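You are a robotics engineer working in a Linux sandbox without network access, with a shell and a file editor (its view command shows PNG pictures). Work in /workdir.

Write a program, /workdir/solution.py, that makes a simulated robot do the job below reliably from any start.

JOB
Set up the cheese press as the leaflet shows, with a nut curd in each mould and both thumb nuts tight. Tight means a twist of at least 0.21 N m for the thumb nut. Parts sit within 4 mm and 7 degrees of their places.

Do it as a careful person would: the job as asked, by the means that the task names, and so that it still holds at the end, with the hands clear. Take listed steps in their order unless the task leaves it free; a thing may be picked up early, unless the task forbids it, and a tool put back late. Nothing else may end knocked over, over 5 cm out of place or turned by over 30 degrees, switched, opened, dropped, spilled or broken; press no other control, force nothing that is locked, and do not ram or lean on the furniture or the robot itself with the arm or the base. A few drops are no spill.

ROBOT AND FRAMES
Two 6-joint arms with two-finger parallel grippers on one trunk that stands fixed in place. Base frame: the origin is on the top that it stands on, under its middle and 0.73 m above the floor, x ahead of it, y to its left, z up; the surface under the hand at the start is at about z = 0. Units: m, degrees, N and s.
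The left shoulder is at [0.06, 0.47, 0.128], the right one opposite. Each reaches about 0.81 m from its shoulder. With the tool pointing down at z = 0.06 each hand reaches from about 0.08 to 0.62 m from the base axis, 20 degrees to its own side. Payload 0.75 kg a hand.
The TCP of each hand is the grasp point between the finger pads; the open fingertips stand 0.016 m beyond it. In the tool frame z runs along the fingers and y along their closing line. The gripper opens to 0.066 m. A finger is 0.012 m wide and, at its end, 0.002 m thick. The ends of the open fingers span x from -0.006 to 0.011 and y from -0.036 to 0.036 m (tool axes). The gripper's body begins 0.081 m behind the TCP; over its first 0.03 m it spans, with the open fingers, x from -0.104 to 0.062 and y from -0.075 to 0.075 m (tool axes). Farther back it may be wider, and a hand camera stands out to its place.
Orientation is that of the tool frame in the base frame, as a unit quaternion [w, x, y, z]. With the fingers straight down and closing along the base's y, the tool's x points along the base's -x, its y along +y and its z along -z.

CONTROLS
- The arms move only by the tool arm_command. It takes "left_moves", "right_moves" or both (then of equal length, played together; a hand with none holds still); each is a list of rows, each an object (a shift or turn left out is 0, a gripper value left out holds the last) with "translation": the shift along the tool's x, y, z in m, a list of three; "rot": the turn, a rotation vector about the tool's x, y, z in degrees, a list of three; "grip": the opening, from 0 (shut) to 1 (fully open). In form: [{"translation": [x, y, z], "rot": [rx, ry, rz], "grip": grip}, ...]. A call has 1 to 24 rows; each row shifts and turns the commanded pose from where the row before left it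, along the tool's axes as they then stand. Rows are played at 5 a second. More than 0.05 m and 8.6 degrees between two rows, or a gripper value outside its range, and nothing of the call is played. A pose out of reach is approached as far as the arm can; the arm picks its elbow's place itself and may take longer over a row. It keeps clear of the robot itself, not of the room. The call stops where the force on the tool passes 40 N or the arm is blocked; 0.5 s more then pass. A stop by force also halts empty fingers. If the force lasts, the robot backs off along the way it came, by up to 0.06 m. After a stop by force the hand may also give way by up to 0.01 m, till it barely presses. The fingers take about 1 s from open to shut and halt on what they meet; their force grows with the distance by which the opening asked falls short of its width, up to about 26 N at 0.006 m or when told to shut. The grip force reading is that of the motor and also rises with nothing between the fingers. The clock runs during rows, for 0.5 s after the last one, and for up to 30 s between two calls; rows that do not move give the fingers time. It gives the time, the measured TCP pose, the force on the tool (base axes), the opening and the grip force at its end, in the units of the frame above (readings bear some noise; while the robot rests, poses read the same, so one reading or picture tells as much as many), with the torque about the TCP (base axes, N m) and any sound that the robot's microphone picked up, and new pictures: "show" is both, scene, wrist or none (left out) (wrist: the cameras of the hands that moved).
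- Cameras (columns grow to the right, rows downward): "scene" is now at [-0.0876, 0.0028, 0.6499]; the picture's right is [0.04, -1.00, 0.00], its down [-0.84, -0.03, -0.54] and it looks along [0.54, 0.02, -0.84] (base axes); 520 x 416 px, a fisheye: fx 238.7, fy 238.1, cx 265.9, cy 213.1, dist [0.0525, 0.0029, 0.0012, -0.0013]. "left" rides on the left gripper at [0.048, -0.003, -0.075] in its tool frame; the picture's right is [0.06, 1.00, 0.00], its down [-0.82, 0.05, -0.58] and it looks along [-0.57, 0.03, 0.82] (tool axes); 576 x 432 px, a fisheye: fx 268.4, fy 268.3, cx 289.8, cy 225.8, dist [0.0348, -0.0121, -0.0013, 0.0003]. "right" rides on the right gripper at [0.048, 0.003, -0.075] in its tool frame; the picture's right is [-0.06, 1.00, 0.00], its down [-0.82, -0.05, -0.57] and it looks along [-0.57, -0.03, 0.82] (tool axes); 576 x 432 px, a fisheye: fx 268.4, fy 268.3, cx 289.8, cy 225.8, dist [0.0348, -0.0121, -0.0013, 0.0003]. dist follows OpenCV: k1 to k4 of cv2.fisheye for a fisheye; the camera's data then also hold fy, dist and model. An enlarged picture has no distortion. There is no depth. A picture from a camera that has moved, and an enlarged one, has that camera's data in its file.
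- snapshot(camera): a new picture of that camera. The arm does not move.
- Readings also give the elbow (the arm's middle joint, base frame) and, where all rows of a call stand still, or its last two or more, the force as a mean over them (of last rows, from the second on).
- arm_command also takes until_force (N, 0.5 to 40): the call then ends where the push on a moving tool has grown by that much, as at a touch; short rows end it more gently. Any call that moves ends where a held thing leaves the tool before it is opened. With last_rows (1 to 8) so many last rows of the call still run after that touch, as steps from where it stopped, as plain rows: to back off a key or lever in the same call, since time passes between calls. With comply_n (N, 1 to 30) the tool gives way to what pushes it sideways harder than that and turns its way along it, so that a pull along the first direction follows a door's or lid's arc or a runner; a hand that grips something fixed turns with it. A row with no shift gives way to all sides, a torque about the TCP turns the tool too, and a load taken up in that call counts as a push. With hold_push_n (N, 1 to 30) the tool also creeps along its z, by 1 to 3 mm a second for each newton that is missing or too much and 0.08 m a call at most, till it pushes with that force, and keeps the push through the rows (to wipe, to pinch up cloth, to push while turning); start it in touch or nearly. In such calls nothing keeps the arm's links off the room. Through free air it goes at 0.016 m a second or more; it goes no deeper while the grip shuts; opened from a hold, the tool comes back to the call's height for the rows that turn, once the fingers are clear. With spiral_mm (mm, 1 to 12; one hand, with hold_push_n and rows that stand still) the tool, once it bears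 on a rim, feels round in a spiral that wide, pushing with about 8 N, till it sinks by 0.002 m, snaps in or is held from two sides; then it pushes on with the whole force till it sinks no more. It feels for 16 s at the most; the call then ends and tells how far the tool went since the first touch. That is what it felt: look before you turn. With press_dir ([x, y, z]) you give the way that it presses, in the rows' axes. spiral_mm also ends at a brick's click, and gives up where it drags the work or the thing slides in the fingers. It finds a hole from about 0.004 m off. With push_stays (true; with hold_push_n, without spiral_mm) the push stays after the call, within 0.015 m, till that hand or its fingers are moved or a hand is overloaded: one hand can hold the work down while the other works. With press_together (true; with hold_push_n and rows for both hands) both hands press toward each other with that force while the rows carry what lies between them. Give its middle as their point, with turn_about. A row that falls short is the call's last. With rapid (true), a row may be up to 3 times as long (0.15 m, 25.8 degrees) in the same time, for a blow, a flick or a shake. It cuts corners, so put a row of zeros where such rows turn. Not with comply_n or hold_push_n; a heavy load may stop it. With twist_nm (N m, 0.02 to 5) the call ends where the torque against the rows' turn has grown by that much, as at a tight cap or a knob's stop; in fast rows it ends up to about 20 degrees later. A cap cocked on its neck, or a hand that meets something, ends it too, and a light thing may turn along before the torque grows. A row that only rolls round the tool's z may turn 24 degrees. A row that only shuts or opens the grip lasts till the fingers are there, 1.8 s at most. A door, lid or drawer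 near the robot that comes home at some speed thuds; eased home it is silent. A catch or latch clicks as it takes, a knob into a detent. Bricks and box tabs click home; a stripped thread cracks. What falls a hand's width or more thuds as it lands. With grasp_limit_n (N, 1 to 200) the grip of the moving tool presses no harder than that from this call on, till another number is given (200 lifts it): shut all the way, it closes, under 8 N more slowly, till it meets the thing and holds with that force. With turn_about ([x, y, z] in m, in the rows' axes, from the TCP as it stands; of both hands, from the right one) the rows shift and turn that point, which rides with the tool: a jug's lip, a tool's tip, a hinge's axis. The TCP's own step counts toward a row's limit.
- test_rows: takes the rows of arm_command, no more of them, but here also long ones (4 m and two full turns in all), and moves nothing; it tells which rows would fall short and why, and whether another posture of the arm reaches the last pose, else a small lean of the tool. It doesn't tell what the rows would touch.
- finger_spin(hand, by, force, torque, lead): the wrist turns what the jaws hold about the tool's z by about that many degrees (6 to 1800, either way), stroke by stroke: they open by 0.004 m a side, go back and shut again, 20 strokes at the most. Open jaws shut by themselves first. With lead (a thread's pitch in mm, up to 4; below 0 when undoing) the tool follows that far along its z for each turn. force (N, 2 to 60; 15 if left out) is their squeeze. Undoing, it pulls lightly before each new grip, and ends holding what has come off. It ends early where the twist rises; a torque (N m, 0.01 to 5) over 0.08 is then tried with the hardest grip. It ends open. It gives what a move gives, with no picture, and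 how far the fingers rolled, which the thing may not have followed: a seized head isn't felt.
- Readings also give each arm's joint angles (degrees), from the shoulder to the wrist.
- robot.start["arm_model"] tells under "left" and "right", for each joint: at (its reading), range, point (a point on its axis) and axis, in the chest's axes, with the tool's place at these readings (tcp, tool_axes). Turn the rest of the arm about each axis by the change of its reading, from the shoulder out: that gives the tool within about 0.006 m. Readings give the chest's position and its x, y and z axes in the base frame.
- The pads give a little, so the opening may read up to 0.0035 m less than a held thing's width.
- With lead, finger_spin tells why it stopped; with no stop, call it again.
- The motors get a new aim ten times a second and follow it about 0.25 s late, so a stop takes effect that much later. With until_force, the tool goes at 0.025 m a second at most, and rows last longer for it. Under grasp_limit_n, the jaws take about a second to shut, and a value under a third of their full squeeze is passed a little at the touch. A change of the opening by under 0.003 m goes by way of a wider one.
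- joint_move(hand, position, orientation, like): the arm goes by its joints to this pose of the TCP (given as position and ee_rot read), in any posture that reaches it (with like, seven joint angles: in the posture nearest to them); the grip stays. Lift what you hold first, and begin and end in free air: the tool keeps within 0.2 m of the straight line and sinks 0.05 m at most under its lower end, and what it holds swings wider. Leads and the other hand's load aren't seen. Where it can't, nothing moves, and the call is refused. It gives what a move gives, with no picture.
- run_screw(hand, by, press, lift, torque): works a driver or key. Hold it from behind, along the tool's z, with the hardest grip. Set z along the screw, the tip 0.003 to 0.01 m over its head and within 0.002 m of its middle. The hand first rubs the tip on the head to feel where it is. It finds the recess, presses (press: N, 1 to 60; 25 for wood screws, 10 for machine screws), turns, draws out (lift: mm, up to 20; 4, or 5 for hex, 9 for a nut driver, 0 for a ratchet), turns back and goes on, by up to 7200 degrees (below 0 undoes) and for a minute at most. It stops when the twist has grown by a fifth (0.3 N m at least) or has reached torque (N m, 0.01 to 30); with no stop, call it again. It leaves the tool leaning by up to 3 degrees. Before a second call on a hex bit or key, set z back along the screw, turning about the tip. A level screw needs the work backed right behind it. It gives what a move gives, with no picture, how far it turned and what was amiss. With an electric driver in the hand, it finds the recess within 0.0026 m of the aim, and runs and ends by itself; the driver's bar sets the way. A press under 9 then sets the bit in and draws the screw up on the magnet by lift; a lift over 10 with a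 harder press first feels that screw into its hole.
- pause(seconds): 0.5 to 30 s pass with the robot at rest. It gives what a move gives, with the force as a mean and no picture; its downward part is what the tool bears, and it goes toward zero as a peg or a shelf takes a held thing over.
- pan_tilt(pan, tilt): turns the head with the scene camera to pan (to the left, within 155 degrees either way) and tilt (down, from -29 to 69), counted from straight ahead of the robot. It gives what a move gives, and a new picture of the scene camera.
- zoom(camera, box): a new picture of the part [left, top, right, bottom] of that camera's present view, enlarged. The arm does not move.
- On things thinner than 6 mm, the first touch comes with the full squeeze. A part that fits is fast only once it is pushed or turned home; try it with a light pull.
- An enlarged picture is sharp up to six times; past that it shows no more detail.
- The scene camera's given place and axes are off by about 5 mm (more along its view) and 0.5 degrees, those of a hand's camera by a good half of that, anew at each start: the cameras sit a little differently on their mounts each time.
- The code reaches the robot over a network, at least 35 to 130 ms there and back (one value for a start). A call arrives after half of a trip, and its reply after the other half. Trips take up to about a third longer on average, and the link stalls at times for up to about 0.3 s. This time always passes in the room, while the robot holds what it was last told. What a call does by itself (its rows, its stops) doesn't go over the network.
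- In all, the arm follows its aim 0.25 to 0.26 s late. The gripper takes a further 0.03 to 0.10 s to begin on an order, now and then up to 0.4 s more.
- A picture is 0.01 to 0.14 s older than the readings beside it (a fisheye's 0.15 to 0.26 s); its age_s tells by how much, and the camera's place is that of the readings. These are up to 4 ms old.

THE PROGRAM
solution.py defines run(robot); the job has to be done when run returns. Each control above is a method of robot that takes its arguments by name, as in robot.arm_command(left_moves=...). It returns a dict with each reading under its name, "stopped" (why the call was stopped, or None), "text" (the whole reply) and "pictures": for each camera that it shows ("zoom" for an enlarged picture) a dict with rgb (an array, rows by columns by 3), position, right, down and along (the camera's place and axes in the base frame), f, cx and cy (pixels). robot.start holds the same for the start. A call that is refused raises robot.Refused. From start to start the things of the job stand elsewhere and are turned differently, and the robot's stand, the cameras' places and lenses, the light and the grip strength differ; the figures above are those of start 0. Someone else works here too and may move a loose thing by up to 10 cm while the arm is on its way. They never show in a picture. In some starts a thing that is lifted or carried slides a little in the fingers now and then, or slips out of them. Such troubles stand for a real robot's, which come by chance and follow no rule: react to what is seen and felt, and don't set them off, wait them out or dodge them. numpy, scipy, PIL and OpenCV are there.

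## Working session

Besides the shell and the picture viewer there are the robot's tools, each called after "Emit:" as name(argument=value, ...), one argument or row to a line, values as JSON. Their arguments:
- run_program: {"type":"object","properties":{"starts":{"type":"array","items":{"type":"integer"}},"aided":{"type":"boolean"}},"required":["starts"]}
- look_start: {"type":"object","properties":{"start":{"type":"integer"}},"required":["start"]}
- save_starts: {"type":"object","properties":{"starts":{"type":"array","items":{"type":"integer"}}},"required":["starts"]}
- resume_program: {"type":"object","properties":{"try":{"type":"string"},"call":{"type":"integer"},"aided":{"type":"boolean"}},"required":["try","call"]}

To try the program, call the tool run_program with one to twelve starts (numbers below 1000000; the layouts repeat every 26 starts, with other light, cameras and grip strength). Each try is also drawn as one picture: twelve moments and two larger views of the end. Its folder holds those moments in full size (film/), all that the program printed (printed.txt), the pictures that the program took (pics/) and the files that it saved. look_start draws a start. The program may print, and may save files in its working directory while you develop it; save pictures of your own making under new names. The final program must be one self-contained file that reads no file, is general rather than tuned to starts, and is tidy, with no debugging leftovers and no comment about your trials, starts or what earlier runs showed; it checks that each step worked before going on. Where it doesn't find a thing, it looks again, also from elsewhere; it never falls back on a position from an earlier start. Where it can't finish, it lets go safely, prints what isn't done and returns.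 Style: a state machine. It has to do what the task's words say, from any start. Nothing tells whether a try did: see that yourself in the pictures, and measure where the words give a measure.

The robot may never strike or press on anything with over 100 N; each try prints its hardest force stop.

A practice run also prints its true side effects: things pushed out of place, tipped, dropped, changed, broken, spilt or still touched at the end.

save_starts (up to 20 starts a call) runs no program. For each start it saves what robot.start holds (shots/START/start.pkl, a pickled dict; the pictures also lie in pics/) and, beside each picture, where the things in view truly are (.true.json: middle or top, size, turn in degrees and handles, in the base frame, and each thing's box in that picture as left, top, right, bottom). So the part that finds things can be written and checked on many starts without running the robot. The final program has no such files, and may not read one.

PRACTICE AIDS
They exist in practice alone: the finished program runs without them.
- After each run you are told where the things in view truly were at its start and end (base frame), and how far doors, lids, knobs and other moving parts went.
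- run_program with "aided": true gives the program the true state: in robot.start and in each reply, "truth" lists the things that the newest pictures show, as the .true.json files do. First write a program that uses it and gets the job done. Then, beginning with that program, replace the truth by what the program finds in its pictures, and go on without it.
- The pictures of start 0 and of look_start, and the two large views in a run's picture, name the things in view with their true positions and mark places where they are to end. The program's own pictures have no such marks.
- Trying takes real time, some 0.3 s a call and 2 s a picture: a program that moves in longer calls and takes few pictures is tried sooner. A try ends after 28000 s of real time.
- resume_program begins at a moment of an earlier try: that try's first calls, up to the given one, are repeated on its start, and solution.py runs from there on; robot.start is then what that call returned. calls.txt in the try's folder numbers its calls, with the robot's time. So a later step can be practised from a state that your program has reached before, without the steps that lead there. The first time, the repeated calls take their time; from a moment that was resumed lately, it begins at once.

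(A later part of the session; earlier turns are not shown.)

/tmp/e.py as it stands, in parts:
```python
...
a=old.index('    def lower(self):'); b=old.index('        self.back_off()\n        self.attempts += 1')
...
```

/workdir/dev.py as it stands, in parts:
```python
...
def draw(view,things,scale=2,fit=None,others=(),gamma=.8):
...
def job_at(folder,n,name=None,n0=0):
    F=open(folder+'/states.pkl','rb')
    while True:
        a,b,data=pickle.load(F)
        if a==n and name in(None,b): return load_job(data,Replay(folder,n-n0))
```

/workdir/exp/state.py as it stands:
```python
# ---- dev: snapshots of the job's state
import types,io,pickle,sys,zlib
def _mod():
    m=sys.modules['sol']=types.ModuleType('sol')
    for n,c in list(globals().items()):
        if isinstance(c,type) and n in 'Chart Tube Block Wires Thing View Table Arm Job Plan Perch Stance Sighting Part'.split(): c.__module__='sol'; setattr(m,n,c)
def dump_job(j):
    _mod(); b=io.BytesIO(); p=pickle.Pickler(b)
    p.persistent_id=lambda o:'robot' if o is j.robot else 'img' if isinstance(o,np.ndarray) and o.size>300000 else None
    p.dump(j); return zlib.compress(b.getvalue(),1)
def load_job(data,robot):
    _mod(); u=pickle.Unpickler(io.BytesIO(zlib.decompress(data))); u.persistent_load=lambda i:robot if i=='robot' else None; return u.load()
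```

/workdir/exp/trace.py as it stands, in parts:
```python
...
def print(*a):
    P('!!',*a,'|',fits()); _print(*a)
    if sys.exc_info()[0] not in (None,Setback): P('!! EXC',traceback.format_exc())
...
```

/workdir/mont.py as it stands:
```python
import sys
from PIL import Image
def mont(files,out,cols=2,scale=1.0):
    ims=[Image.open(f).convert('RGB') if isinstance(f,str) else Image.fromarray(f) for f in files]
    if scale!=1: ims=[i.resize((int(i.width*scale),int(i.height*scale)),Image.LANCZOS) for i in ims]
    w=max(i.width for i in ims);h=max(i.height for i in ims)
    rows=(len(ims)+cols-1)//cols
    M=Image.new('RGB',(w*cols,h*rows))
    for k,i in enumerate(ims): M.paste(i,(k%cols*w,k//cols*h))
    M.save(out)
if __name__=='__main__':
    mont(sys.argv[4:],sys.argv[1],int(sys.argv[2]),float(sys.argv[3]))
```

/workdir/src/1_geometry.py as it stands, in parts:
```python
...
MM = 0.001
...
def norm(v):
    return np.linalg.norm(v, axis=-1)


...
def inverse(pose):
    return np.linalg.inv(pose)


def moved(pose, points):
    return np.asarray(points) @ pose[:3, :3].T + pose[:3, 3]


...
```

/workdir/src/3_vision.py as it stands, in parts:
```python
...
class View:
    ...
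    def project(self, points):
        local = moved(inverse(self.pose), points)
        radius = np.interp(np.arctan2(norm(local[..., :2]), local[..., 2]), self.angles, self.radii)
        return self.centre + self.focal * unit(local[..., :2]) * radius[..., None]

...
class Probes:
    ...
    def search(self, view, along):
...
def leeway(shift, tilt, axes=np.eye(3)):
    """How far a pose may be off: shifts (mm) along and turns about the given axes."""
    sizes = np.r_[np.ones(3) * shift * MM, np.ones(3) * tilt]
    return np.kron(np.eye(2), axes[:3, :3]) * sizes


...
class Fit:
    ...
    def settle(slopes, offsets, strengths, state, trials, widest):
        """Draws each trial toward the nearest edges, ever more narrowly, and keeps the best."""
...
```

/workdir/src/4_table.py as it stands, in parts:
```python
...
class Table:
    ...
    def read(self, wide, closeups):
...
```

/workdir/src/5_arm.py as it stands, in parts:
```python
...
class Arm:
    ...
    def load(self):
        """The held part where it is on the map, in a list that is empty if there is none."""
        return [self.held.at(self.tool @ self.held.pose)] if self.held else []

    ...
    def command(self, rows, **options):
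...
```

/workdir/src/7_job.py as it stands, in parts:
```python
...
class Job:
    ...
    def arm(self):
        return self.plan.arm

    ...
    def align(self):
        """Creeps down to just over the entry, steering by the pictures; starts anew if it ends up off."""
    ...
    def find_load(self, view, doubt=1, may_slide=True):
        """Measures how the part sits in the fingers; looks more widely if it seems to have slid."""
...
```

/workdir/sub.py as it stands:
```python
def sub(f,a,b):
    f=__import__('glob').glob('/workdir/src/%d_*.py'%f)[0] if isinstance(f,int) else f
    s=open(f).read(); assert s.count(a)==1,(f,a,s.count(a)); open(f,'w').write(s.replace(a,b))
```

View /workdir/v/a.png

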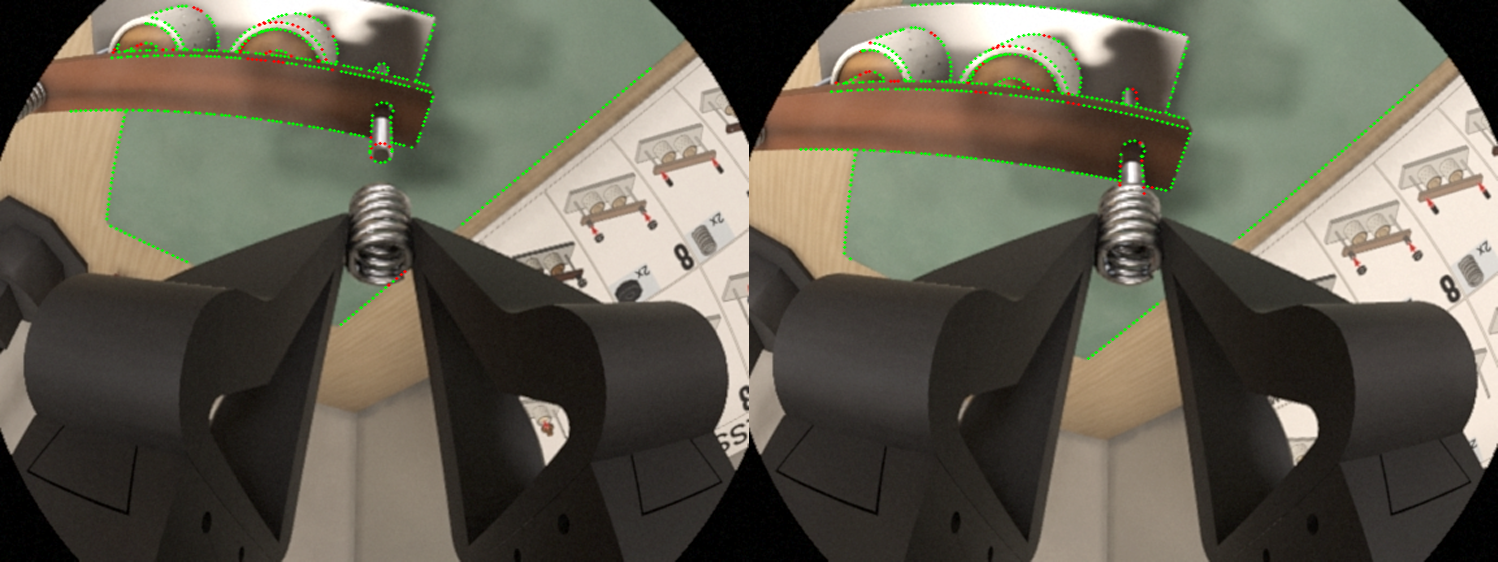

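```bash
cd /workdir && cat > exp/x3.py <<'E'
import pickle,numpy as np,glob,re,sys
from scipy.spatial.transform import Rotation
np.set_printoptions(precision=1,suppress=True,linewidth=200)
for d in sorted(glob.glob('runs/04[89]_*')):
    F=open(d+'/rec.pkl','rb'); last=None; m={}; i=-1; out=[]; EL={}
    while True:
        try: n,k,r=pickle.load(F)
        except EOFError: break
        i+=1
        if not isinstance(r,dict): continue
        if 'left_position' in r: last=r; lk=k
        if n=='snapshot':
            s=k['camera']; q=last[s+'_ee_rot']; Rm=Rotation.from_quat(q[1:]+q[:1]).as_matrix()
            loc=Rm.T@(np.array(r['pictures'][s]['position'])-last[s+'_position'])*1000
            m.setdefault(s,loc); EL[i]=last[s+'_joint angles'][3]
            if np.linalg.norm(loc-m[s])>1 or (d.endswith('228') and i==530): out.append((i,(loc-m[s]).round(1).tolist(),EL[i]))
            if d.endswith('228') and i==530:
                for row in lk['left_moves'][-8:]: print('   ',np.array(row.get('translation',0))*1000,np.array(row.get('rot',0)))
                print(last['left_wrist_force'],last['left_joint angles'])
    big=[]
    for l in open(d+'/log.txt'):
        x=re.match(r'   (meas|part|held|end) (\d+) .*?all:(0\.\d+)/\d+\[(.*?)\]',l)
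        if x:
            v=np.array([float(u) for u in x[4].split(',') if u])
            if (np.linalg.norm(v)>3.5 and int(x[2])>60) or float(x[3])<.55: big.append((x[1],int(x[2]),x[3],v.tolist(),EL.get(int(x[2]))))
    print(d[5:],out,'|',big)
E
python3 exp/x3.py | cut -c1-500
```

```text
048_start144 [(17, [-0.1, -0.8, -0.6], 45.5), (25, [0.2, -1.4, -0.4], 109.1), (38, [-0.0, -0.9, -0.8], 44.1), (40, [-0.1, -0.9, -0.8], 49.1), (42, [-0.1, -1.0, -0.8], 49.7), (44, [-0.1, -1.0, -1.0], 50.1), (46, [-0.3, -0.9, -0.6], 53.0), (49, [0.1, -0.8, -0.7], 48.7), (52, [-0.3, -0.7, -0.7], 116.1), (69, [-0.7, -0.6, -0.8], 109.4), (70, [0.1, -1.3, -0.2], 109.1), (82, [0.0, -1.7, -0.1], 127.0), (84, [0.2, -1.8, 0.2], 130.6), (86, [0.1, -1.6, 0.2], 131.9), (88, [-0.1, -1.5, 0.3], 132.1), (91, [-
048_start164 [(16, [-0.6, -1.7, -0.2], 113.7), (18, [-0.4, -1.5, 0.0], 116.9), (20, [-0.7, -1.7, -0.1], 118.2), (22, [-0.5, -1.6, -0.3], 118.3), (25, [-0.9, -1.8, -0.4], 116.1), (28, [-1.5, -2.1, -0.0], 61.5), (34, [-1.7, -2.1, -0.1], 64.9), (42, [-1.1, -2.2, -0.0], 66.0), (102, [-1.2, -1.9, -0.1], 44.2), (104, [-1.0, -1.8, 0.2], 49.1), (106, [-1.2, -2.0, 0.0], 53.7), (109, [-1.1, -1.8, -0.2], 50.4), (112, [-1.3, -2.2, -0.2], 56.2), (122, [-1.3, -1.9, -0.2], 60.4), (129, [-1.3, -1.8, -0.3], 61.6
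048_start165 [(16, [-0.1, 1.3, 0.6], 107.5), (18, [0.1, 1.0, 0.5], 110.4), (20, [0.4, 1.2, 0.6], 111.7), (22, [-0.1, 1.1, 0.2], 111.7), (25, [-0.2, 1.1, 0.2], 109.4), (27, [0.6, 1.2, 0.1], 96.9), (35, [0.2, 1.2, 0.5], 99.1), (40, [0.3, 1.1, 0.7], 100.3), (56, [-0.3, -0.9, -1.1], 107.5), (58, [-0.7, -0.5, -0.8], 110.2), (60, [-0.3, -0.9, -0.9], 111.0), (62, [-0.5, -0.8, -0.9], 111.0), (65, [-0.4, -0.9, -0.8], 109.6), (69, [-0.1, -0.9, -1.0], 54.4), (72, [-0.1, -0.9, -0.9], 58.5), (74, [0.1, -1.1,
048_start166 [(16, [-0.5, 1.3, 0.5], 114.4), (18, [-0.4, 1.4, 0.4], 117.1), (20, [-0.1, 1.2, 0.2], 119.0), (22, [-0.4, 1.1, 0.3], 119.0), (24, [-0.4, 1.1, 0.3], 118.4), (27, [-0.6, 1.1, 0.0], 115.5), (30, [-0.7, 1.4, 0.2], 66.3), (34, [-1.0, 1.2, 0.4], 71.1), (45, [-1.0, 1.2, 0.5], 72.9), (61, [-1.3, -0.9, -0.1], 137.0), (63, [-1.6, -1.3, -0.3], 140.1), (65, [-1.6, -1.4, -0.1], 141.5), (67, [-1.3, -1.0, -0.4], 141.9), (70, [-1.5, -1.4, -0.2], 139.6), (73, [-0.4, -1.9, -0.2], 46.9), (75, [-0.3, -
048_start167 [(16, [-0.4, 0.5, -1.3], 124.1), (18, [-0.4, 0.0, -1.2], 127.1), (20, [-0.5, -0.1, -1.2], 128.5), (22, [-0.6, 0.3, -1.3], 128.8), (25, [-0.4, 0.0, -1.4], 127.1), (28, [-0.3, 0.1, -1.3], 86.0), (35, [-0.4, -0.1, -1.2], 88.0), (41, [-0.3, -0.0, -1.7], 88.7), (57, [0.8, -1.8, 0.1], 141.4), (59, [0.8, -2.1, 0.2], 143.9), (61, [0.7, -1.7, 0.5], 144.8), (63, [0.6, -1.7, -0.1], 145.5), (66, [0.3, -1.9, 0.0], 143.3), (69, [-0.6, -1.5, 0.2], 60.3), (74, [-0.2, -1.7, 0.2], 62.5), (80, [-0.4, 
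048_start168 [(16, [-0.5, -1.5, 0.2], 111.8), (18, [-0.5, -0.9, 0.4], 114.8), (20, [-0.5, -1.1, 0.2], 115.6), (22, [-0.7, -0.9, -0.1], 115.6), (25, [-0.4, -1.4, 0.0], 113.2), (28, [-0.9, -1.4, 0.1], 100.2), (35, [-0.7, -1.1, 0.7], 102.9), (41, [-0.6, -1.1, 0.4], 103.6), (57, [-1.4, -0.4, 0.0], 86.3), (59, [-1.3, -0.8, 0.2], 87.9), (61, [-1.5, -0.9, 0.0], 89.3), (63, [-1.6, -0.5, -0.1], 89.3), (66, [-1.3, -0.8, 0.0], 87.3), (69, [-1.6, 0.7, 0.2], 83.5), (76, [-1.4, 0.5, 0.2], 85.0), (78, [-1.6, 0
048_start185 [(16, [-0.1, -1.6, -0.1], 110.6), (18, [0.1, -1.3, 0.3], 113.4), (20, [-0.4, -1.5, 0.0], 114.0), (22, [0.1, -1.9, 0.1], 114.4), (25, [-0.4, -1.6, -0.4], 112.5), (27, [0.2, -1.8, -0.2], 108.9), (34, [-0.0, -2.2, -0.2], 111.5), (40, [0.1, -1.9, -0.2], 112.3), (57, [-0.3, 2.1, 0.1], 129.9), (59, [-0.0, 2.0, 0.1], 132.6), (61, [-0.7, 2.0, 0.3], 133.5), (63, [-0.1, 1.9, 0.0], 133.5), (66, [-0.4, 2.0, 0.2], 132.0), (77, [0.5, 0.9, 0.2], 73.0), (79, [0.7, 0.7, 0.0], 73.1), (96, [0.2, -2.0,
048_start51 [(16, [-0.7, -1.2, 0.4], 92.4), (18, [-0.4, -1.3, 0.3], 95.6), (20, [-0.7, -1.7, 0.3], 96.4), (22, [-0.9, -1.4, 0.5], 96.7), (25, [-1.0, -1.4, 0.4], 94.8), (28, [-0.8, -1.7, 0.1], 81.9), (34, [-0.9, -1.8, 0.0], 85.3), (41, [-0.6, -2.0, 0.3], 85.8), (63, [-0.3, 0.5, -1.1], 58.1), (66, [-0.4, 0.7, -0.8], 54.9), (69, [0.1, 0.8, -0.7], 38.1), (72, [-0.3, 0.8, -0.8], 42.2), (76, [-0.2, 0.8, -0.8], 43.6), (92, [-0.9, -1.6, 0.2], 89.1), (94, [-1.0, -1.5, 0.3], 90.8), (96, [-0.8, -1.5, 0.6],
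048_start65 [(16, [-0.1, -2.4, 0.5], 124.4), (18, [0.0, -2.1, 0.6], 126.8), (20, [0.2, -2.0, 0.8], 126.8), (22, [0.2, -1.9, 0.3], 127.9), (24, [0.0, -1.9, 0.4], 128.3), (27, [-0.1, -2.1, 0.3], 125.4), (30, [-0.6, -1.5, 0.8], 106.7), (35, [-0.8, -1.5, 0.6], 111.4), (43, [-0.8, -1.7, 0.4], 112.6), (59, [-0.5, 1.1, -0.4], 128.2), (61, [-0.7, 1.3, -0.5], 129.3), (63, [-0.6, 1.6, -0.3], 130.4), (65, [-0.6, 1.4, -0.1], 130.6), (68, [-0.3, 1.5, -0.2], 128.3), (71, [-0.7, 1.7, -0.2], 35.2), (73, [-0.4, 
048_start66 [(17, [0.1, 1.2, -0.6], 44.5), (19, [0.3, 1.1, -0.6], 48.4), (21, [0.2, 1.4, -0.5], 49.9), (23, [0.4, 1.4, -0.6], 50.1), (26, [-0.1, 0.8, -0.6], 47.3), (29, [-0.5, 1.1, -0.5], 117.3), (36, [-0.7, 0.9, -0.7], 119.1), (38, [-0.9, 1.2, -0.4], 118.5), (43, [-1.1, 1.2, -0.5], 119.2), (49, [-0.5, 1.1, -0.6], 119.5), (64, [0.3, -1.9, -0.5], 126.9), (66, [0.6, -1.9, -0.4], 130.2), (68, [0.9, -1.6, -0.6], 131.2), (70, [0.5, -1.6, -0.6], 131.4), (73, [0.4, -2.2, -0.6], 129.7), (76, [1.1, -1.8,
048_start67 [(16, [-0.4, -1.3, -0.3], 102.1), (18, [-0.7, -1.2, -0.0], 104.4), (20, [-0.7, -1.3, 0.1], 104.8), (22, [-0.5, -1.6, -0.4], 105.0), (25, [-0.5, -1.4, -0.2], 103.4), (28, [0.6, -1.0, -0.3], 99.0), (36, [0.7, -0.8, -0.3], 102.8), (42, [0.4, -1.1, -0.1], 103.7), (58, [-1.4, 0.5, 0.4], 51.0), (60, [-1.1, 0.3, 0.3], 54.0), (62, [-1.3, 0.4, 0.2], 56.1), (64, [-1.1, 0.5, 0.5], 56.6), (67, [-1.3, 0.6, 0.1], 54.8), (70, [-0.7, 0.7, 0.3], 110.9), (78, [-0.7, 0.8, 0.6], 111.3), (95, [-1.4, -0.6
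048_start68 [(16, [-0.2, -1.8, -0.1], 144.6), (18, [0.2, -1.5, -0.2], 147.8), (20, [-0.1, -1.7, -0.4], 149.2), (22, [-0.2, -1.8, -0.2], 149.5), (25, [-0.3, -1.9, -0.2], 146.8), (28, [-0.2, -1.7, 0.3], 100.0), (34, [-0.0, -1.6, -0.0], 103.6), (40, [-0.1, -1.6, -0.2], 104.4), (55, [-0.7, 1.1, 0.2], 79.9), (59, [-0.5, 0.9, -0.3], 81.6), (61, [-0.4, 1.0, -0.7], 82.7), (63, [-0.3, 1.0, -0.2], 82.9), (66, [-0.3, 0.9, -0.3], 80.5), (94, [-0.0, -2.4, -0.2], 96.4), (96, [-0.0, -2.6, -0.2], 98.0), (98, [0
049_start208 [(16, [-0.0, -1.8, 0.1], 130.1), (18, [-0.3, -1.9, 0.5], 133.3), (20, [0.2, -1.8, 0.2], 134.1), (22, [-0.3, -1.8, 0.4], 134.2), (25, [-0.1, -1.9, 0.3], 132.2), (27, [-0.0, -2.0, 0.4], 123.6), (34, [-0.2, -2.1, 0.4], 126.2), (40, [-0.1, -2.1, 0.3], 127.0), (55, [-0.0, 1.1, 0.2], 118.0), (57, [0.3, 1.5, 0.2], 121.2), (59, [0.3, 1.1, 0.0], 121.7), (61, [0.3, 1.3, 0.0], 122.4), (64, [0.2, 1.1, 0.0], 120.2), (66, [0.3, 1.4, -0.2], 101.5), (72, [0.3, 1.4, 0.1], 102.7), (75, [0.1, 1.1, 0.3
049_start222 [(17, [-0.3, -0.1, -1.5], 43.2), (21, [-0.6, -0.3, -1.2], 50.2), (24, [-0.6, -0.3, -1.4], 48.4), (27, [-0.4, 0.5, -1.3], 116.8), (35, [-0.2, 0.3, -1.3], 117.7), (41, [-0.4, 0.4, -1.4], 118.3), (56, [0.3, -1.9, 0.6], 127.3), (58, [0.3, -2.2, 0.4], 130.2), (60, [-0.1, -2.0, 0.1], 131.2), (62, [-0.3, -2.3, 0.3], 131.5), (65, [-0.0, -2.0, 0.1], 129.7), (68, [-0.0, -2.6, 0.2], 94.0), (74, [-0.2, -2.5, -0.2], 95.9), (76, [0.0, -2.4, 0.1], 95.9), (93, [-0.5, -0.4, -1.4], 55.3), (95, [-0.5,
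049_start223 [(16, [-0.3, -1.4, -0.1], 101.8), (18, [-0.3, -1.4, -0.3], 104.0), (20, [-0.3, -1.1, -0.4], 104.7), (22, [-0.2, -1.6, -0.1], 105.1), (25, [-0.3, -1.7, -0.6], 102.7), (28, [-0.8, -1.8, -0.5], 99.6), (35, [-0.7, -1.8, -0.2], 102.8), (41, [-1.0, -1.8, -0.1], 103.5), (57, [0.4, 1.6, 0.5], 51.6), (59, [0.5, 1.5, 1.0], 54.0), (61, [0.6, 1.6, 1.0], 56.3), (63, [0.5, 1.5, 0.7], 56.2), (66, [0.3, 1.4, 0.4], 52.7), (69, [-0.2, 1.3, 0.4], 102.4), (75, [-0.0, 1.1, 0.5], 103.4), (77, [-0.0, 1.1,
049_start225 [(16, [-1.2, -1.4, 0.3], 120.3), (18, [-1.0, -1.9, 0.2], 124.0), (20, [-1.1, -1.8, 0.4], 124.8), (22, [-0.8, -1.6, 0.5], 125.0), (25, [-1.5, -1.9, 0.4], 123.0), (28, [-1.5, -1.8, 0.6], 100.2), (35, [-1.8, -1.9, 0.4], 102.8), (41, [-1.5, -1.8, 0.7], 103.5), (56, [-0.4, 1.2, 0.4], 129.6), (58, [-0.5, 1.1, 0.5], 132.3), (60, [-0.7, 0.8, 0.3], 133.5), (67, [-1.0, 0.9, 0.3], 107.3), (92, [-2.8, -1.5, 0.3], 46.1), (94, [-2.5, -1.9, 0.4], 49.9), (96, [-2.5, -1.6, 0.9], 51.2), (98, [-2.6, -
049_start226 [(16, [0.5, 0.9, 0.3], 126.0), (18, [0.5, 0.9, 0.3], 128.4), (20, [0.5, 0.9, 0.5], 129.2), (22, [0.5, 1.0, 0.7], 129.6), (24, [0.0, 0.9, 0.6], 129.8), (37, [0.4, 1.1, 0.2], 59.7), (60, [-0.8, -1.4, 0.2], 148.0), (62, [-0.8, -1.2, -0.2], 151.4), (64, [-1.0, -1.7, -0.2], 152.6), (66, [-0.9, -1.5, 0.2], 153.4), (69, [-1.1, -1.5, -0.1], 150.3), (72, [-0.7, -1.6, -0.2], 87.9), (77, [-0.9, -1.4, -0.0], 90.5), (83, [-0.9, -1.0, 0.2], 91.4), (98, [-0.6, -1.4, 0.3], 117.9), (100, [-0.4, -1.5
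049_start227 [(17, [0.4, -2.5, -0.6], 42.4), (19, [0.8, -2.5, -0.5], 48.4), (26, [-0.3, 0.8, 0.7], 109.3), (27, [-0.5, -1.6, -0.3], 109.6), (49, [-0.3, 0.8, 0.6], 81.6), (55, [0.2, 1.0, 0.4], 41.3), (62, [0.6, 0.8, 0.4], 42.6), (67, [-0.3, 1.0, 0.5], 109.8), (68, [-0.3, -2.0, -0.3], 110.0), (80, [0.4, -2.6, 0.0], 137.9), (82, [0.6, -2.5, 0.2], 141.2), (84, [0.5, -2.6, -0.2], 141.2), (86, [0.2, -2.5, 0.0], 140.7), (88, [0.3, -2.3, -0.1], 140.8), (90, [0.2, -2.7, -0.2], 141.6), (92, [0.3, -2.8, -0
    [ -9.6 -19.7  -7.7] [-0.4 -0.6 -1.6]
    [ -7.3 -20.4  -7.9] [-0.3 -0.7 -1.7]
    [ -3.3 -21.4  -1.2] [-0.3 -0.7 -1.6]
    [-0. -0.  0.] [ 0.  0. -0.]
    [ 2.6 -1.3 13.9] [-0.1  1.5  0.2]
    [ 2.3 -1.3 13.9] [-0.1  1.5  0.2]
    [ 3.1 -1.2 11. ] [-0.2  3.  -0. ]
    0 0
[-3.0, 5.1, -2.0] [60.8, 47.8, 0.0, 21.0, -6.1, 100.6, 2.7]
049_start228 [(16, [-1.5, -1.1, -0.6], 110.4), (18, [-1.2, -1.4, -0.6], 111.9), (20, [-1.5, -0.9, -0.6], 112.4), (22, [-1.1, -0.9, -0.5], 113.2), (25, [-1.4, -0.9, -0.3], 111.6), (27, [-1.5, -0.8, 0.0], 97.1), (34, [-1.5, -1.1, -0.5], 98.5), (40, [-1.5, -1.0, -0.4], 99.4), (56, [-1.1, -0.1, -0.3], 128.0), (60, [-1.1, 0.3, 0.1], 132.3), (62, [-1.1, -0.4, -0.2], 132.7), (64, [-1.2, -0.1, 0.1], 132.7), (67, [-1.0, 0.1, -0.2], 130.7), (69, [-1.4, -0.2, 0.2], 56.5), (74, [-1.9, 0.2, 0.1], 59.4), (80,
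049_start229 [(17, [-1.3, -1.9, 0.0], 110.5), (19, [-1.2, -1.7, 0.0], 114.3), (21, [-1.2, -1.8, 0.1], 114.9), (23, [-1.1, -1.7, 0.1], 115.3), (26, [-1.2, -1.6, 0.1], 113.2), (28, [-0.3, -1.0, 0.1], 99.6), (47, [-0.8, -1.0, 0.3], 103.0), (62, [-1.4, -1.7, -0.1], 142.9), (64, [-1.7, -1.6, 0.0], 145.4), (66, [-1.7, -1.8, 0.2], 146.3), (68, [-1.6, -1.7, 0.1], 146.7), (71, [-1.5, -1.7, 0.2], 144.2), (74, [-2.4, -1.1, -0.2], 83.9), (79, [-2.2, -1.1, -0.1], 85.6), (85, [-2.1, -1.1, -0.4], 85.9), (101, 
049_start230 [(17, [-0.3, -1.5, 0.5], 54.1), (19, [-0.1, -1.6, 0.2], 59.4), (21, [-0.0, -1.6, -0.2], 60.2), (23, [-0.2, -1.6, 0.4], 60.3), (26, [0.1, -1.7, -0.1], 57.2), (29, [-0.3, -1.0, 0.3], 59.3), (37, [-0.3, -1.3, 0.2], 62.8), (43, [-0.4, -1.3, 0.1], 63.7), (63, [-0.9, 0.4, -0.4], 97.0), (68, [-0.5, 0.8, -1.0], 95.2), (71, [-0.7, 0.9, -0.3], 85.9), (99, [-0.7, 0.7, -0.3], 123.5), (101, [-0.7, 0.6, -0.9], 125.6), (142, [-0.0, -1.9, 0.4], 130.9), (144, [-0.0, -1.8, 0.1], 132.9), (146, [0.0, -
049_start231 [(17, [-2.2, -2.9, 0.3], 74.1), (19, [-2.2, -3.0, 0.4], 78.5), (21, [-1.8, -2.9, 0.5], 79.1), (23, [-2.1, -2.9, 0.3], 79.1), (26, [-2.5, -2.9, 0.3], 76.9), (28, [-0.9, -2.4, 0.6], 100.6), (35, [-1.3, -2.5, 0.5], 104.2), (41, [-1.2, -2.5, 0.8], 105.0), (56, [-2.2, -2.8, 0.5], 148.6), (58, [-1.6, -2.9, 0.5], 152.0), (60, [-2.1, -2.8, 0.6], 153.3), (62, [-1.8, -3.0, 0.5], 154.0), (65, [-2.0, -2.7, 0.8], 150.4), (68, [-3.1, -2.1, 0.7], 82.6), (75, [-3.1, -2.6, 0.7], 84.1), (81, [-3.2, -
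049_start232 [(16, [-1.0, -1.6, -0.4], 113.6), (18, [-1.0, -1.7, -0.2], 117.2), (20, [-0.6, -1.9, -0.3], 118.3), (22, [-0.8, -1.8, -0.3], 118.5), (25, [-1.2, -1.8, -0.9], 116.5), (28, [-1.5, -0.9, -0.5], 59.6), (34, [-1.3, -0.9, -0.0], 62.7), (41, [-1.6, -1.0, -0.5], 64.0), (58, [0.2, 1.2, 0.1], 46.4), (62, [0.1, 1.0, -0.1], 52.3), (64, [0.2, 1.1, -0.3], 52.3), (67, [0.2, 1.2, -1.1], 48.9), (147, [-1.2, -2.2, -0.8], 127.9), (149, [-1.0, -2.0, -0.8], 129.9), (151, [-1.1, -1.8, -0.4], 131.7), (153
049_start233 [(16, [-0.8, -0.7, -0.6], 91.6), (18, [-0.8, -0.7, -0.5], 95.7), (20, [-0.8, -1.0, -0.6], 96.5), (22, [-0.9, -1.0, -0.7], 96.7), (25, [-0.8, -0.8, -0.7], 95.1), (40, [-0.5, -0.6, -0.8], 86.1), (56, [-0.7, 1.4, 0.1], 52.8), (58, [-0.6, 1.2, 0.1], 56.4), (60, [-0.3, 1.4, 0.5], 57.8), (62, [-0.6, 1.5, 0.3], 58.0), (65, [-0.6, 1.2, 0.0], 55.4), (68, [-0.9, 1.0, 0.3], 37.8), (74, [-0.8, 1.3, 0.3], 44.4), (81, [-0.4, 1.1, 0.1], 46.0), (97, [-1.0, -0.8, -0.6], 88.4), (99, [-0.7, -0.8, -0.4
```

```bash
cd /workdir && cat > exp/x3.py <<'E'
import numpy as np,glob,re,sys
for d in sorted(glob.glob('runs/%s_*'%sys.argv[1])):
    big=[]
    for l in open(d+'/log.txt'):
        x=re.match(r'   (meas|part|held|end) (\d+) .*?all:(0\.\d+)/(\d+)\[(.*?)\]',l)
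        if x:
            v=np.array([float(u) for u in x[5].split(',') if u])
            if (np.linalg.norm(v)>4 and int(x[2])>70) or float(x[3])<.55: big.append('%s%s %s/%s %s'%(x[1][0],x[2],x[3][1:],x[4],v.round().astype(int).tolist()))
    if big: print(d[5:],'; '.join(big))
E
python3 exp/x3.py '04[89]' | cut -c1-260; python3 - <<'E'
import pickle,numpy as np
from scipy.spatial.transform import Rotation
F=open('/workdir/runs/049_start228/rec.pkl','rb')
for i in range(539):
    n,k,r=pickle.load(F)
    if 'left_position' in r: last=r
    if i in(530,538):
        q=last['left_ee_rot']; print(i,(Rotation.from_quat(q[1:]+q[:1]).as_matrix().T@(np.array(r['pictures']['left']['position'])-last['left_position'])*1000).round(1))
E
```

```text
048_start165 p495 .53/76 [0, 0, 1]; h500 .53/29 [0, 0, 0]
049_start223 m75 .54/92 [0, 1, 1]
049_start226 m72 .84/343 [4, -3, 3]
049_start228 m530 .77/281 [-1, 0, -9]
049_start229 m158 .83/282 [0, 3, -3]
530 [ 47.6  -2.3 -77. ]
538 [ 48.   -2.1 -75.1]
```

```bash
cd /workdir && cat > exp/x4.py <<'E'
exec(open('dev.py').read())
d='runs/049_start231'
j=job_at(d,391,'align'); a=j.arm; t=j.table; j.robot.stop=400
ims=[]
_f=fitted
def fitted(views,thing,*A):
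    r=_f(views,thing,*A); print(j.robot.n,'%.2f'%r[0].support,r[0].count,(inverse(a.tool)@r[1].pose)[:3,3]*1000)
    c=np.int32(views[0].project(thing.middle)*4); ims.append(draw(views[0],[r[1]],4,others=t.press)[max(c[1]-330,0):c[1]+230,c[0]-270:c[0]+270]); return r
try: j.align()
except KeyboardInterrupt: pass
h=min(len(i) for i in ims)
cv2.imwrite('v/a.png',np.hstack([i[:h] for i in ims])[...,::-1])
E
python3 exp/x4.py
```

```text
392 0.68 75 [-2.54 -0.04 33.96]
400 0.58 80 [-2.39 -0.12 34.13]
400 0.74 80 [-1.04 -1.2  30.8 ]
```

View /workdir/v/a.png

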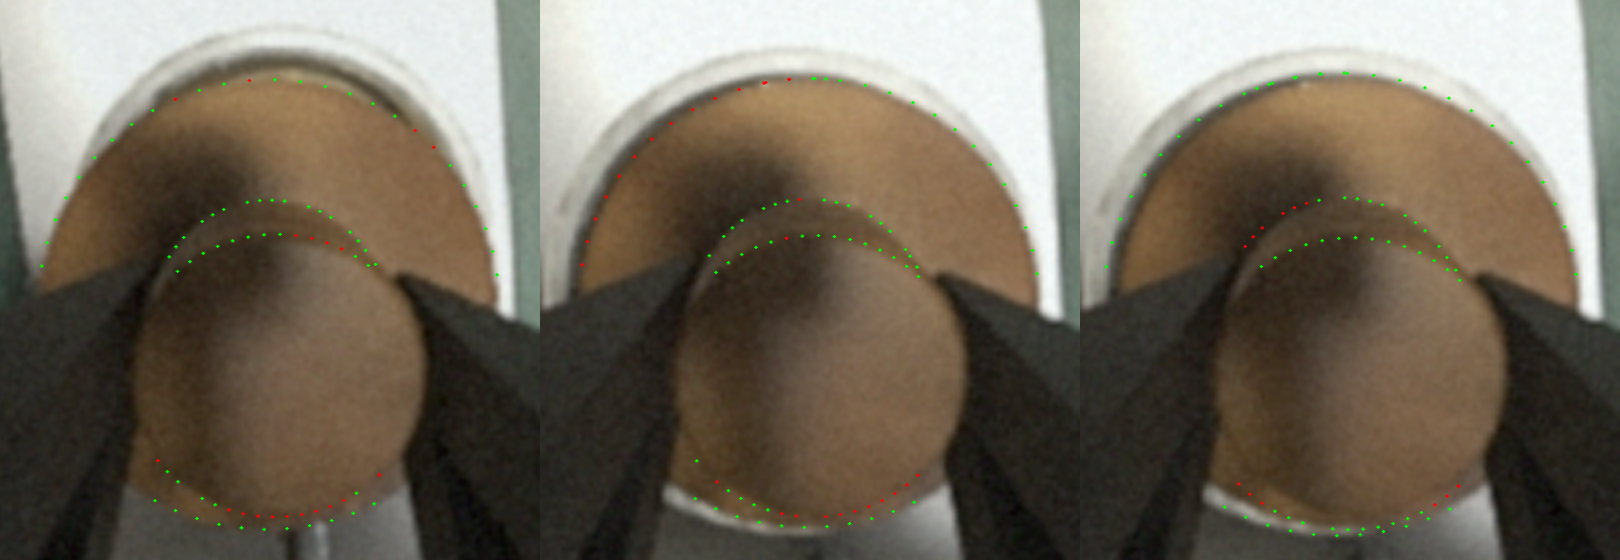

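```bash
cd /workdir && cat > exp/x5.py <<'E'
import numpy as np,glob,re,sys
for d in sorted(glob.glob('runs/%s_*'%sys.argv[1])):
    out=[]
    try: L=open(d+'/log.txt')
    except: continue
    for l in L:
        x=re.match(r'   (meas|held|end) (\d+) (?:rel \[(.*?)\])?.*? (disc|mould|curd|follower|bar|spring):(0\.\d+)/(\d+)\[[^\]]*\] \4:(0\.\d+)/(\d+)\[(.*?)\]',l)
        if x and float(x[7])>float(x[5])+.08:
            v=[float(u) for u in x[9].split(',') if u]
            out.append('%s%s %s h%s %s>%s z%+.0f'%(x[1][0],x[2],x[4][:4],x[3] and x[3].split()[-1].split('.')[0],x[5][2:],x[7][2:],v[2]))
    if any(re.search(r'z\+([2-9]|1\d)',o) for o in out): print(d[5:],'; '.join(out))
E
python3 exp/x5.py '04*' | cut -c1-420
```

```text
042_start39 e374 foll h24 51>74 z+8; m375 foll h16 48>70 z-8; m377 foll h12 62>71 z+3; e391 foll h6 52>67 z+5; e595 spri h6 52>69 z+6
042_start45 e260 curd h53 65>89 z+2; m261 curd h51 69>79 z-2
042_start47 e368 foll h1 53>62 z+1; e415 foll h24 50>72 z+7; m416 foll h17 43>73 z-7; e427 foll h6 44>64 z+5
042_start49 e644 spri h1 63>79 z+2
042_start50 m116 moul h37 45>77 z-4; e378 foll h3 61>70 z+2; m529 spri h27 63>75 z-4
043_start40 m332 moul h21 54>72 z+4; m508 foll h34 58>78 z-2
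044_start162 h168 moul hNone 49>81 z-8; e305 foll h2 48>57 z+2
044_start92 m365 curd h61 50>83 z-7; e484 foll h25 58>67 z+7; m485 foll h17 41>74 z-7; e504 foll h1 54>64 z-0; m621 spri h71 59>74 z+1
048_start165 e677 spri h1 55>70 z+3
048_start67 m404 foll h12 53>71 z+3; m406 foll h28 55>67 z-4; m409 foll h12 53>69 z+4; m411 foll h31 56>68 z-4; m414 foll h8 55>71 z+7; m569 foll h29 58>79 z-6
049_start225 m529 spri h66 60>69 z-3; m580 spri h67 57>65 z+3; m590 spri h47 55>67 z+1
049_start227 m275 curd h66 49>74 z-5; m373 foll h16 52>68 z+4; m375 foll h23 46>58 z-3
049_start231 m400 foll h16 58>74 z+3; m402 foll h25 54>69 z-3; m407 foll h16 54>67 z+4; m409 foll h24 55>72 z-4; m412 foll h17 63>72 z+3; e437 foll h28 57>70 z+5; m438 foll h21 55>78 z-7
```

```bash
cd /workdir && PYTHONPATH=. python3 - <<'E'
from sub import sub
sub(7,'''    def find_load(self, view, doubt=1, may_slide=True):
        """Measures how the part sits in the fingers; looks more widely if it seems to have slid."""
''','''    def find_load(self, view, doubt=1, may_slide=True, near_seat=False):
        """Measures how the part sits in the fingers; looks more widely if it seems to have slid.

        Near the seat, the edges there can pass for those of a part that has slid up, so that takes more proof.
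        """
''')
sub(7,'''            wide = fitted([view], *arm.load, leeway([1.5, 0.5, 6], [1, 8, 1], slope), pad, press, 200)
            if wide[0].support > max(fit.support + 0.08, fit.support * fit.count / wide[0].count):
                fit, load = wide
''','''            wide, slid = fitted([view], *arm.load, leeway([1.5, 0.5, 6], [1, 8, 1], slope), pad, press, 200)
            proof = 0.3 if near_seat and (moved(wide.motion, pad) - pad)[2] > MM else 0.08
            if wide.support > max(fit.support + proof, fit.support * fit.count / wide.count):
                fit, load = wide, slid
''')
sub(7,"may_slide=bool(catches))","may_slide=bool(catches), near_seat=True)")
sub(7,"        self.find_load(view)\n","        self.find_load(view, near_seat=self.height < self.entry + 8 * MM)\n")
sub(7,"        self.arm.accept(0.7)\n","        self.arm.settle()\n        self.arm.accept(0.7)\n")
sub(7,"        arm.command([{}] * 4)\n","        arm.settle(4)\n")
sub(5,"    def accept(self, share=1.0):",'''    def settle(self, rows=1):
        self.command([{}] * rows)

    def accept(self, share=1.0):''')
E
for s in 223 233; do n=$(grep -n "NOT SEEN" runs/049_start$s/log.txt | head -1 | cut -d: -f1); sed -n "$((n-14)),$((n+34))p" runs/049_start$s/log.txt | grep -v "align rel\|   part" | cut -c1-190; echo; done
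```

```text
      lower rel [ 0.4 -0.1 34.6] tilt [ 0.6 -0.2] yaw -0.46 F [0.8, -0.1, 2.7]
      lower rel [ 0.3 -0.3 30.4] tilt [ 0.7 -0.1] yaw -0.45 F [1.5, 0.7, 2.0]
      lower rel [ 0.7 -0.5 26.6] tilt [ 0.5 -0. ] yaw -0.45 F [0.6, 0.7, 5.2]
      lower rel [ 0.6 -0.7 22.1] tilt [0.4 0.1] yaw -0.28 F [0.4, -1.5, 6.4]
      lower rel [ 0.4 -0.5 17.8] tilt [0.2 0.1] yaw -0.28 F [0.4, -0.3, 6.2]
      lower rel [ 0.3 -0.7 14.7] tilt [0.1 0.2] yaw -0.27 F [1.0, -0.5, 6.3]
      lower rel [ 0.3 -0.5  8.5] tilt [0.2 0.1] yaw -0.18 F [0.4, -0.3, 4.5]
      lower rel [ 0.4 -0.7  5.7] tilt [0.2 0.1] yaw -0.18 F [-1.1, 0.2, 7.1]
      lower rel [ 0.3 -0.9  3.5] tilt [0.2 0.1] yaw -0.10 F [-0.6, -3.2, 9.3]
      lower rel [ 0.4 -1.   1.8] tilt [0.2 0.1] yaw -0.10 F [0.2, -2.2, 12.7]
   end 509 rel [ 0.7 -1.1  4.7] tilt [-4.8  0.2] yaw -0.06 held [-23.5   0.1  15.3] all:0.72/206[-0.1,0.,-0.6] bar:0.94/127[-0.,,0.,,0.3]
[509 752s] release
[510 754s] leave
[511 756s] survey
   seat {('bar', 0)} NOT SEEN {('bar', 0)} base:0.75/454[0.,-0.,0.] bar:26/355 c88 [('m-1', -41.8, 0.2, 16.0), ('d1', 41.3, 0.2, 16.0), ('d-1', -42.1, 0.8, 16.0)]
   map 5 of 5 [('bar', 373, -125, 16, 0)]
== bar ('bar', 0) left cost 240.2 at [ 373.2 -125.2   10. ] tilt 0 pitch 15 x 74 spot None
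[524 764s] reach
!! Setback in reach: the bar is no longer where it was | all:0.56/321[-0.2,0.5,-0.4] bar:0.05/118[0.8,0.3,0.,] col0.01
[528 790s] recover
[532 797s] survey
   seat {('bar', 0)} NOT SEEN {('bar', 0)} base:0.71/539[0.,-0.1,0.,] bar:26/355 c88 [('m-1', -41.8, 0.2, 16.0), ('d1', 41.3, 0.2, 16.0), ('d-1', -42.1, 0.8, 16.0)]
   map 5 of 5 [('bar', 302, -105, 110, 4)]
== bar ('bar', 0) right cost 14.2 at [ 302.1 -104.7  104.5] tilt 5 pitch 0 x 3 spot None
[546 808s] reach
[555 853s] grasp
[556 855s] lift
   held 558 w 29.0 [ 3.2  0.  18.8] [-0.3 -0.1] all:0.83/135[-0.,-0.7,-0.4] bar:0.95/116[0.,,0.1,-0.3]
[558 856s] carry
[559 860s] align
   meas 565 rel [-6.2  0.1 80.3] tilt [ 0.1 -0.1] yaw 0.62 miss 6.3 held [ 3.1 -0.  18.6] all:0.96/84[0.1,-0.1,-0.3] bar:0.96/118[0.,0.1,0.3] all:0.80/219[0.4,-0.5,0.7] press:0.76/981[0.3,0.
   meas 576 rel [ 6.4 -0.5 57. ] tilt [ 0.  -0.1] yaw 0.19 miss 6.5 held [ 3.1 -0.  18.5] all:0.94/90[-0.3,0.1,-0.,] bar:0.97/117[-0.,0.,0.] all:0.77/227[0.1,-0.1,0.3] press:0.77/949[0.3,0.3
   meas 583 rel [ 0.5  1.8 70.1] tilt [-0.   0.2] yaw 0.14 miss 2.2 held [ 3.1 -0.  18.6] all:0.95/84[0.1,-0.,-0.2] bar:0.95/117[0.,-0.,-0.] all:0.78/228[-0.,,0.,,0.4] press:0.77/958[0.3,0.3
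   meas 594 rel [-0.  -0.2 57.1] tilt [-0.   0.1] yaw -0.36 miss 0.8 held [ 3.1 -0.  18.6] all:0.94/89[-0.1,0.,-0.3] bar:0.96/117[0.,0.,-0.] all:0.77/223[-0.3,-0.1,0.2] press:0.76/948[0.3,0.
[594 879s] lower

      lower rel [-0.1  0.2 31.1] tilt [ 1.  -0.3] yaw -0.18 F [4.7, 8.8, 2.3]
      lower rel [-0.2  0.3 25.3] tilt [ 1.2 -0.4] yaw -0.04 F [6.9, 9.5, 3.6]
      lower rel [ 0.   0.1 20.9] tilt [ 1.2 -0.4] yaw -0.23 F [6.5, 9.1, 3.7]
      lower rel [ 0.1 -0.2 17. ] tilt [ 1.1 -0.3] yaw -0.25 F [4.9, 8.8, 5.4]
      lower rel [ 0.2 -0.1 11.3] tilt [ 1.1 -0.3] yaw -0.28 F [6.5, 10.1, 6.6]
      lower rel [ 0.1 -0.3  7.1] tilt [ 1.1 -0.1] yaw -0.14 F [7.3, 10.6, 6.4]
      lower rel [0.1 0.  4.5] tilt [ 0.9 -0. ] yaw -0.16 F [6.2, 8.6, 6.3]
      lower rel [ 0.2 -0.1  2.8] tilt [ 0.8 -0.1] yaw -0.09 F [6.8, 10.9, 6.8]
      lower rel [ 0.2 -0.1  2.7] tilt [ 0.7 -0. ] yaw -0.09 F [4.3, 7.3, 5.3]
      lower rel [ 0.3 -0.1  2.4] tilt [0.5 0.1] yaw -0.10 F [4.4, 7.9, 7.5]
   end 446 rel [-0.8 -0.2  4.4] tilt [4.5 0. ] yaw -0.08 held [30.   0.  17.3] all:0.77/227[-0.2,0.3,-0.6] bar:0.90/106[0.,-0.7,-0.2]
[446 606s] release
[447 608s] leave
[448 610s] survey
   seat {('bar', 0)} NOT SEEN {('bar', 0)} base:0.83/337[0.,0.,-0.] bar:26/323 c87 [('m-1', -43.4, 0.2, 16.0), ('d1', 41.6, -0.1, 16.0), ('d-1', -41.6, 0.1, 16.0)]
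   map 5 of 5 [('bar', 422, -64, 16, 0)]
== bar ('bar', 0) right cost 27.4 at [422.1 -64.3   9.9] tilt 0 pitch 0 x -72 spot None
[460 619s] reach
!! Setback in reach: the bar is no longer where it was | all:0.57/345[-0.8,0.1,1.2] bar:0.13/154[-0.1,-1.1,-0.,] col0.01
[464 643s] recover
[468 649s] survey
   seat {('bar', 0)} NOT SEEN {('bar', 0)} base:0.76/405[-0.,,0.1,0.,] bar:28/323 c89 [('m-1', -43.4, 0.2, 16.0), ('d1', 41.6, -0.1, 16.0), ('d-1', -41.6, 0.1, 16.0)]
   map 5 of 5 [('bar', 341, -38, 110, 5)]
== bar ('bar', 0) right cost 18.5 at [341.6 -38.2 104.5] tilt 6 pitch 0 x -22 spot None
[481 657s] reach
[493 703s] grasp
[494 704s] lift
   held 496 w 29.1 [-20.1  -0.1  19.1] [-0.6 -0.1] all:0.84/151[-0.9,0.1,-0.3] bar:0.93/115[0.1,-1.6,0.,]
[496 706s] carry
[497 709s] align
   meas 503 rel [-14.2  -0.3  75.4] tilt [-0.1  0.3] yaw 0.20 miss 14.2 held [-20.2  -0.1  18.9] all:0.87/114[-0.6,-0.3,-1.1] bar:0.88/124[0.,,0.1,-0.1] all:0.76/237[-0.3,-0.5,0.6] press:0.7
   meas 514 rel [-0.6 -0.7 58.9] tilt [-0.1  0.1] yaw -0.03 miss 1.0 held [-20.1  -0.   19.1] all:0.89/133[-0.4,0.3,-0.3] bar:0.86/123[-0.,-0.1,0.,] all:0.75/236[0.1,-0.3,0.6] press:0.78/923
[514 715s] lower
      lower rel [-0.6  0.1 55.6] tilt [ 0.1 -0.1] yaw -0.05 F [2.8, 3.7, 1.7]
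      lower rel [-0.3 -0.1 54.1] tilt [ 0.1 -0.1] yaw -0.05 F [3.3, 2.7, 1.9]
      lower rel [-0.4  0.1 52.1] tilt [ 0.1 -0.1] yaw 0.10 F [2.8, 2.8, 2.4]
      lower rel [-0.9  0.6 48.7] tilt [ 0.1 -0.2] yaw 0.08 F [2.3, 3.8, 2.9]
      lower rel [-0.7  0.4 44.6] tilt [ 0.1 -0.2] yaw 0.07 F [2.7, 4.6, 2.2]
      lower rel [-0.8  0.5 40. ] tilt [ 0.1 -0.2] yaw 0.04 F [2.5, 4.1, 1.2]
```

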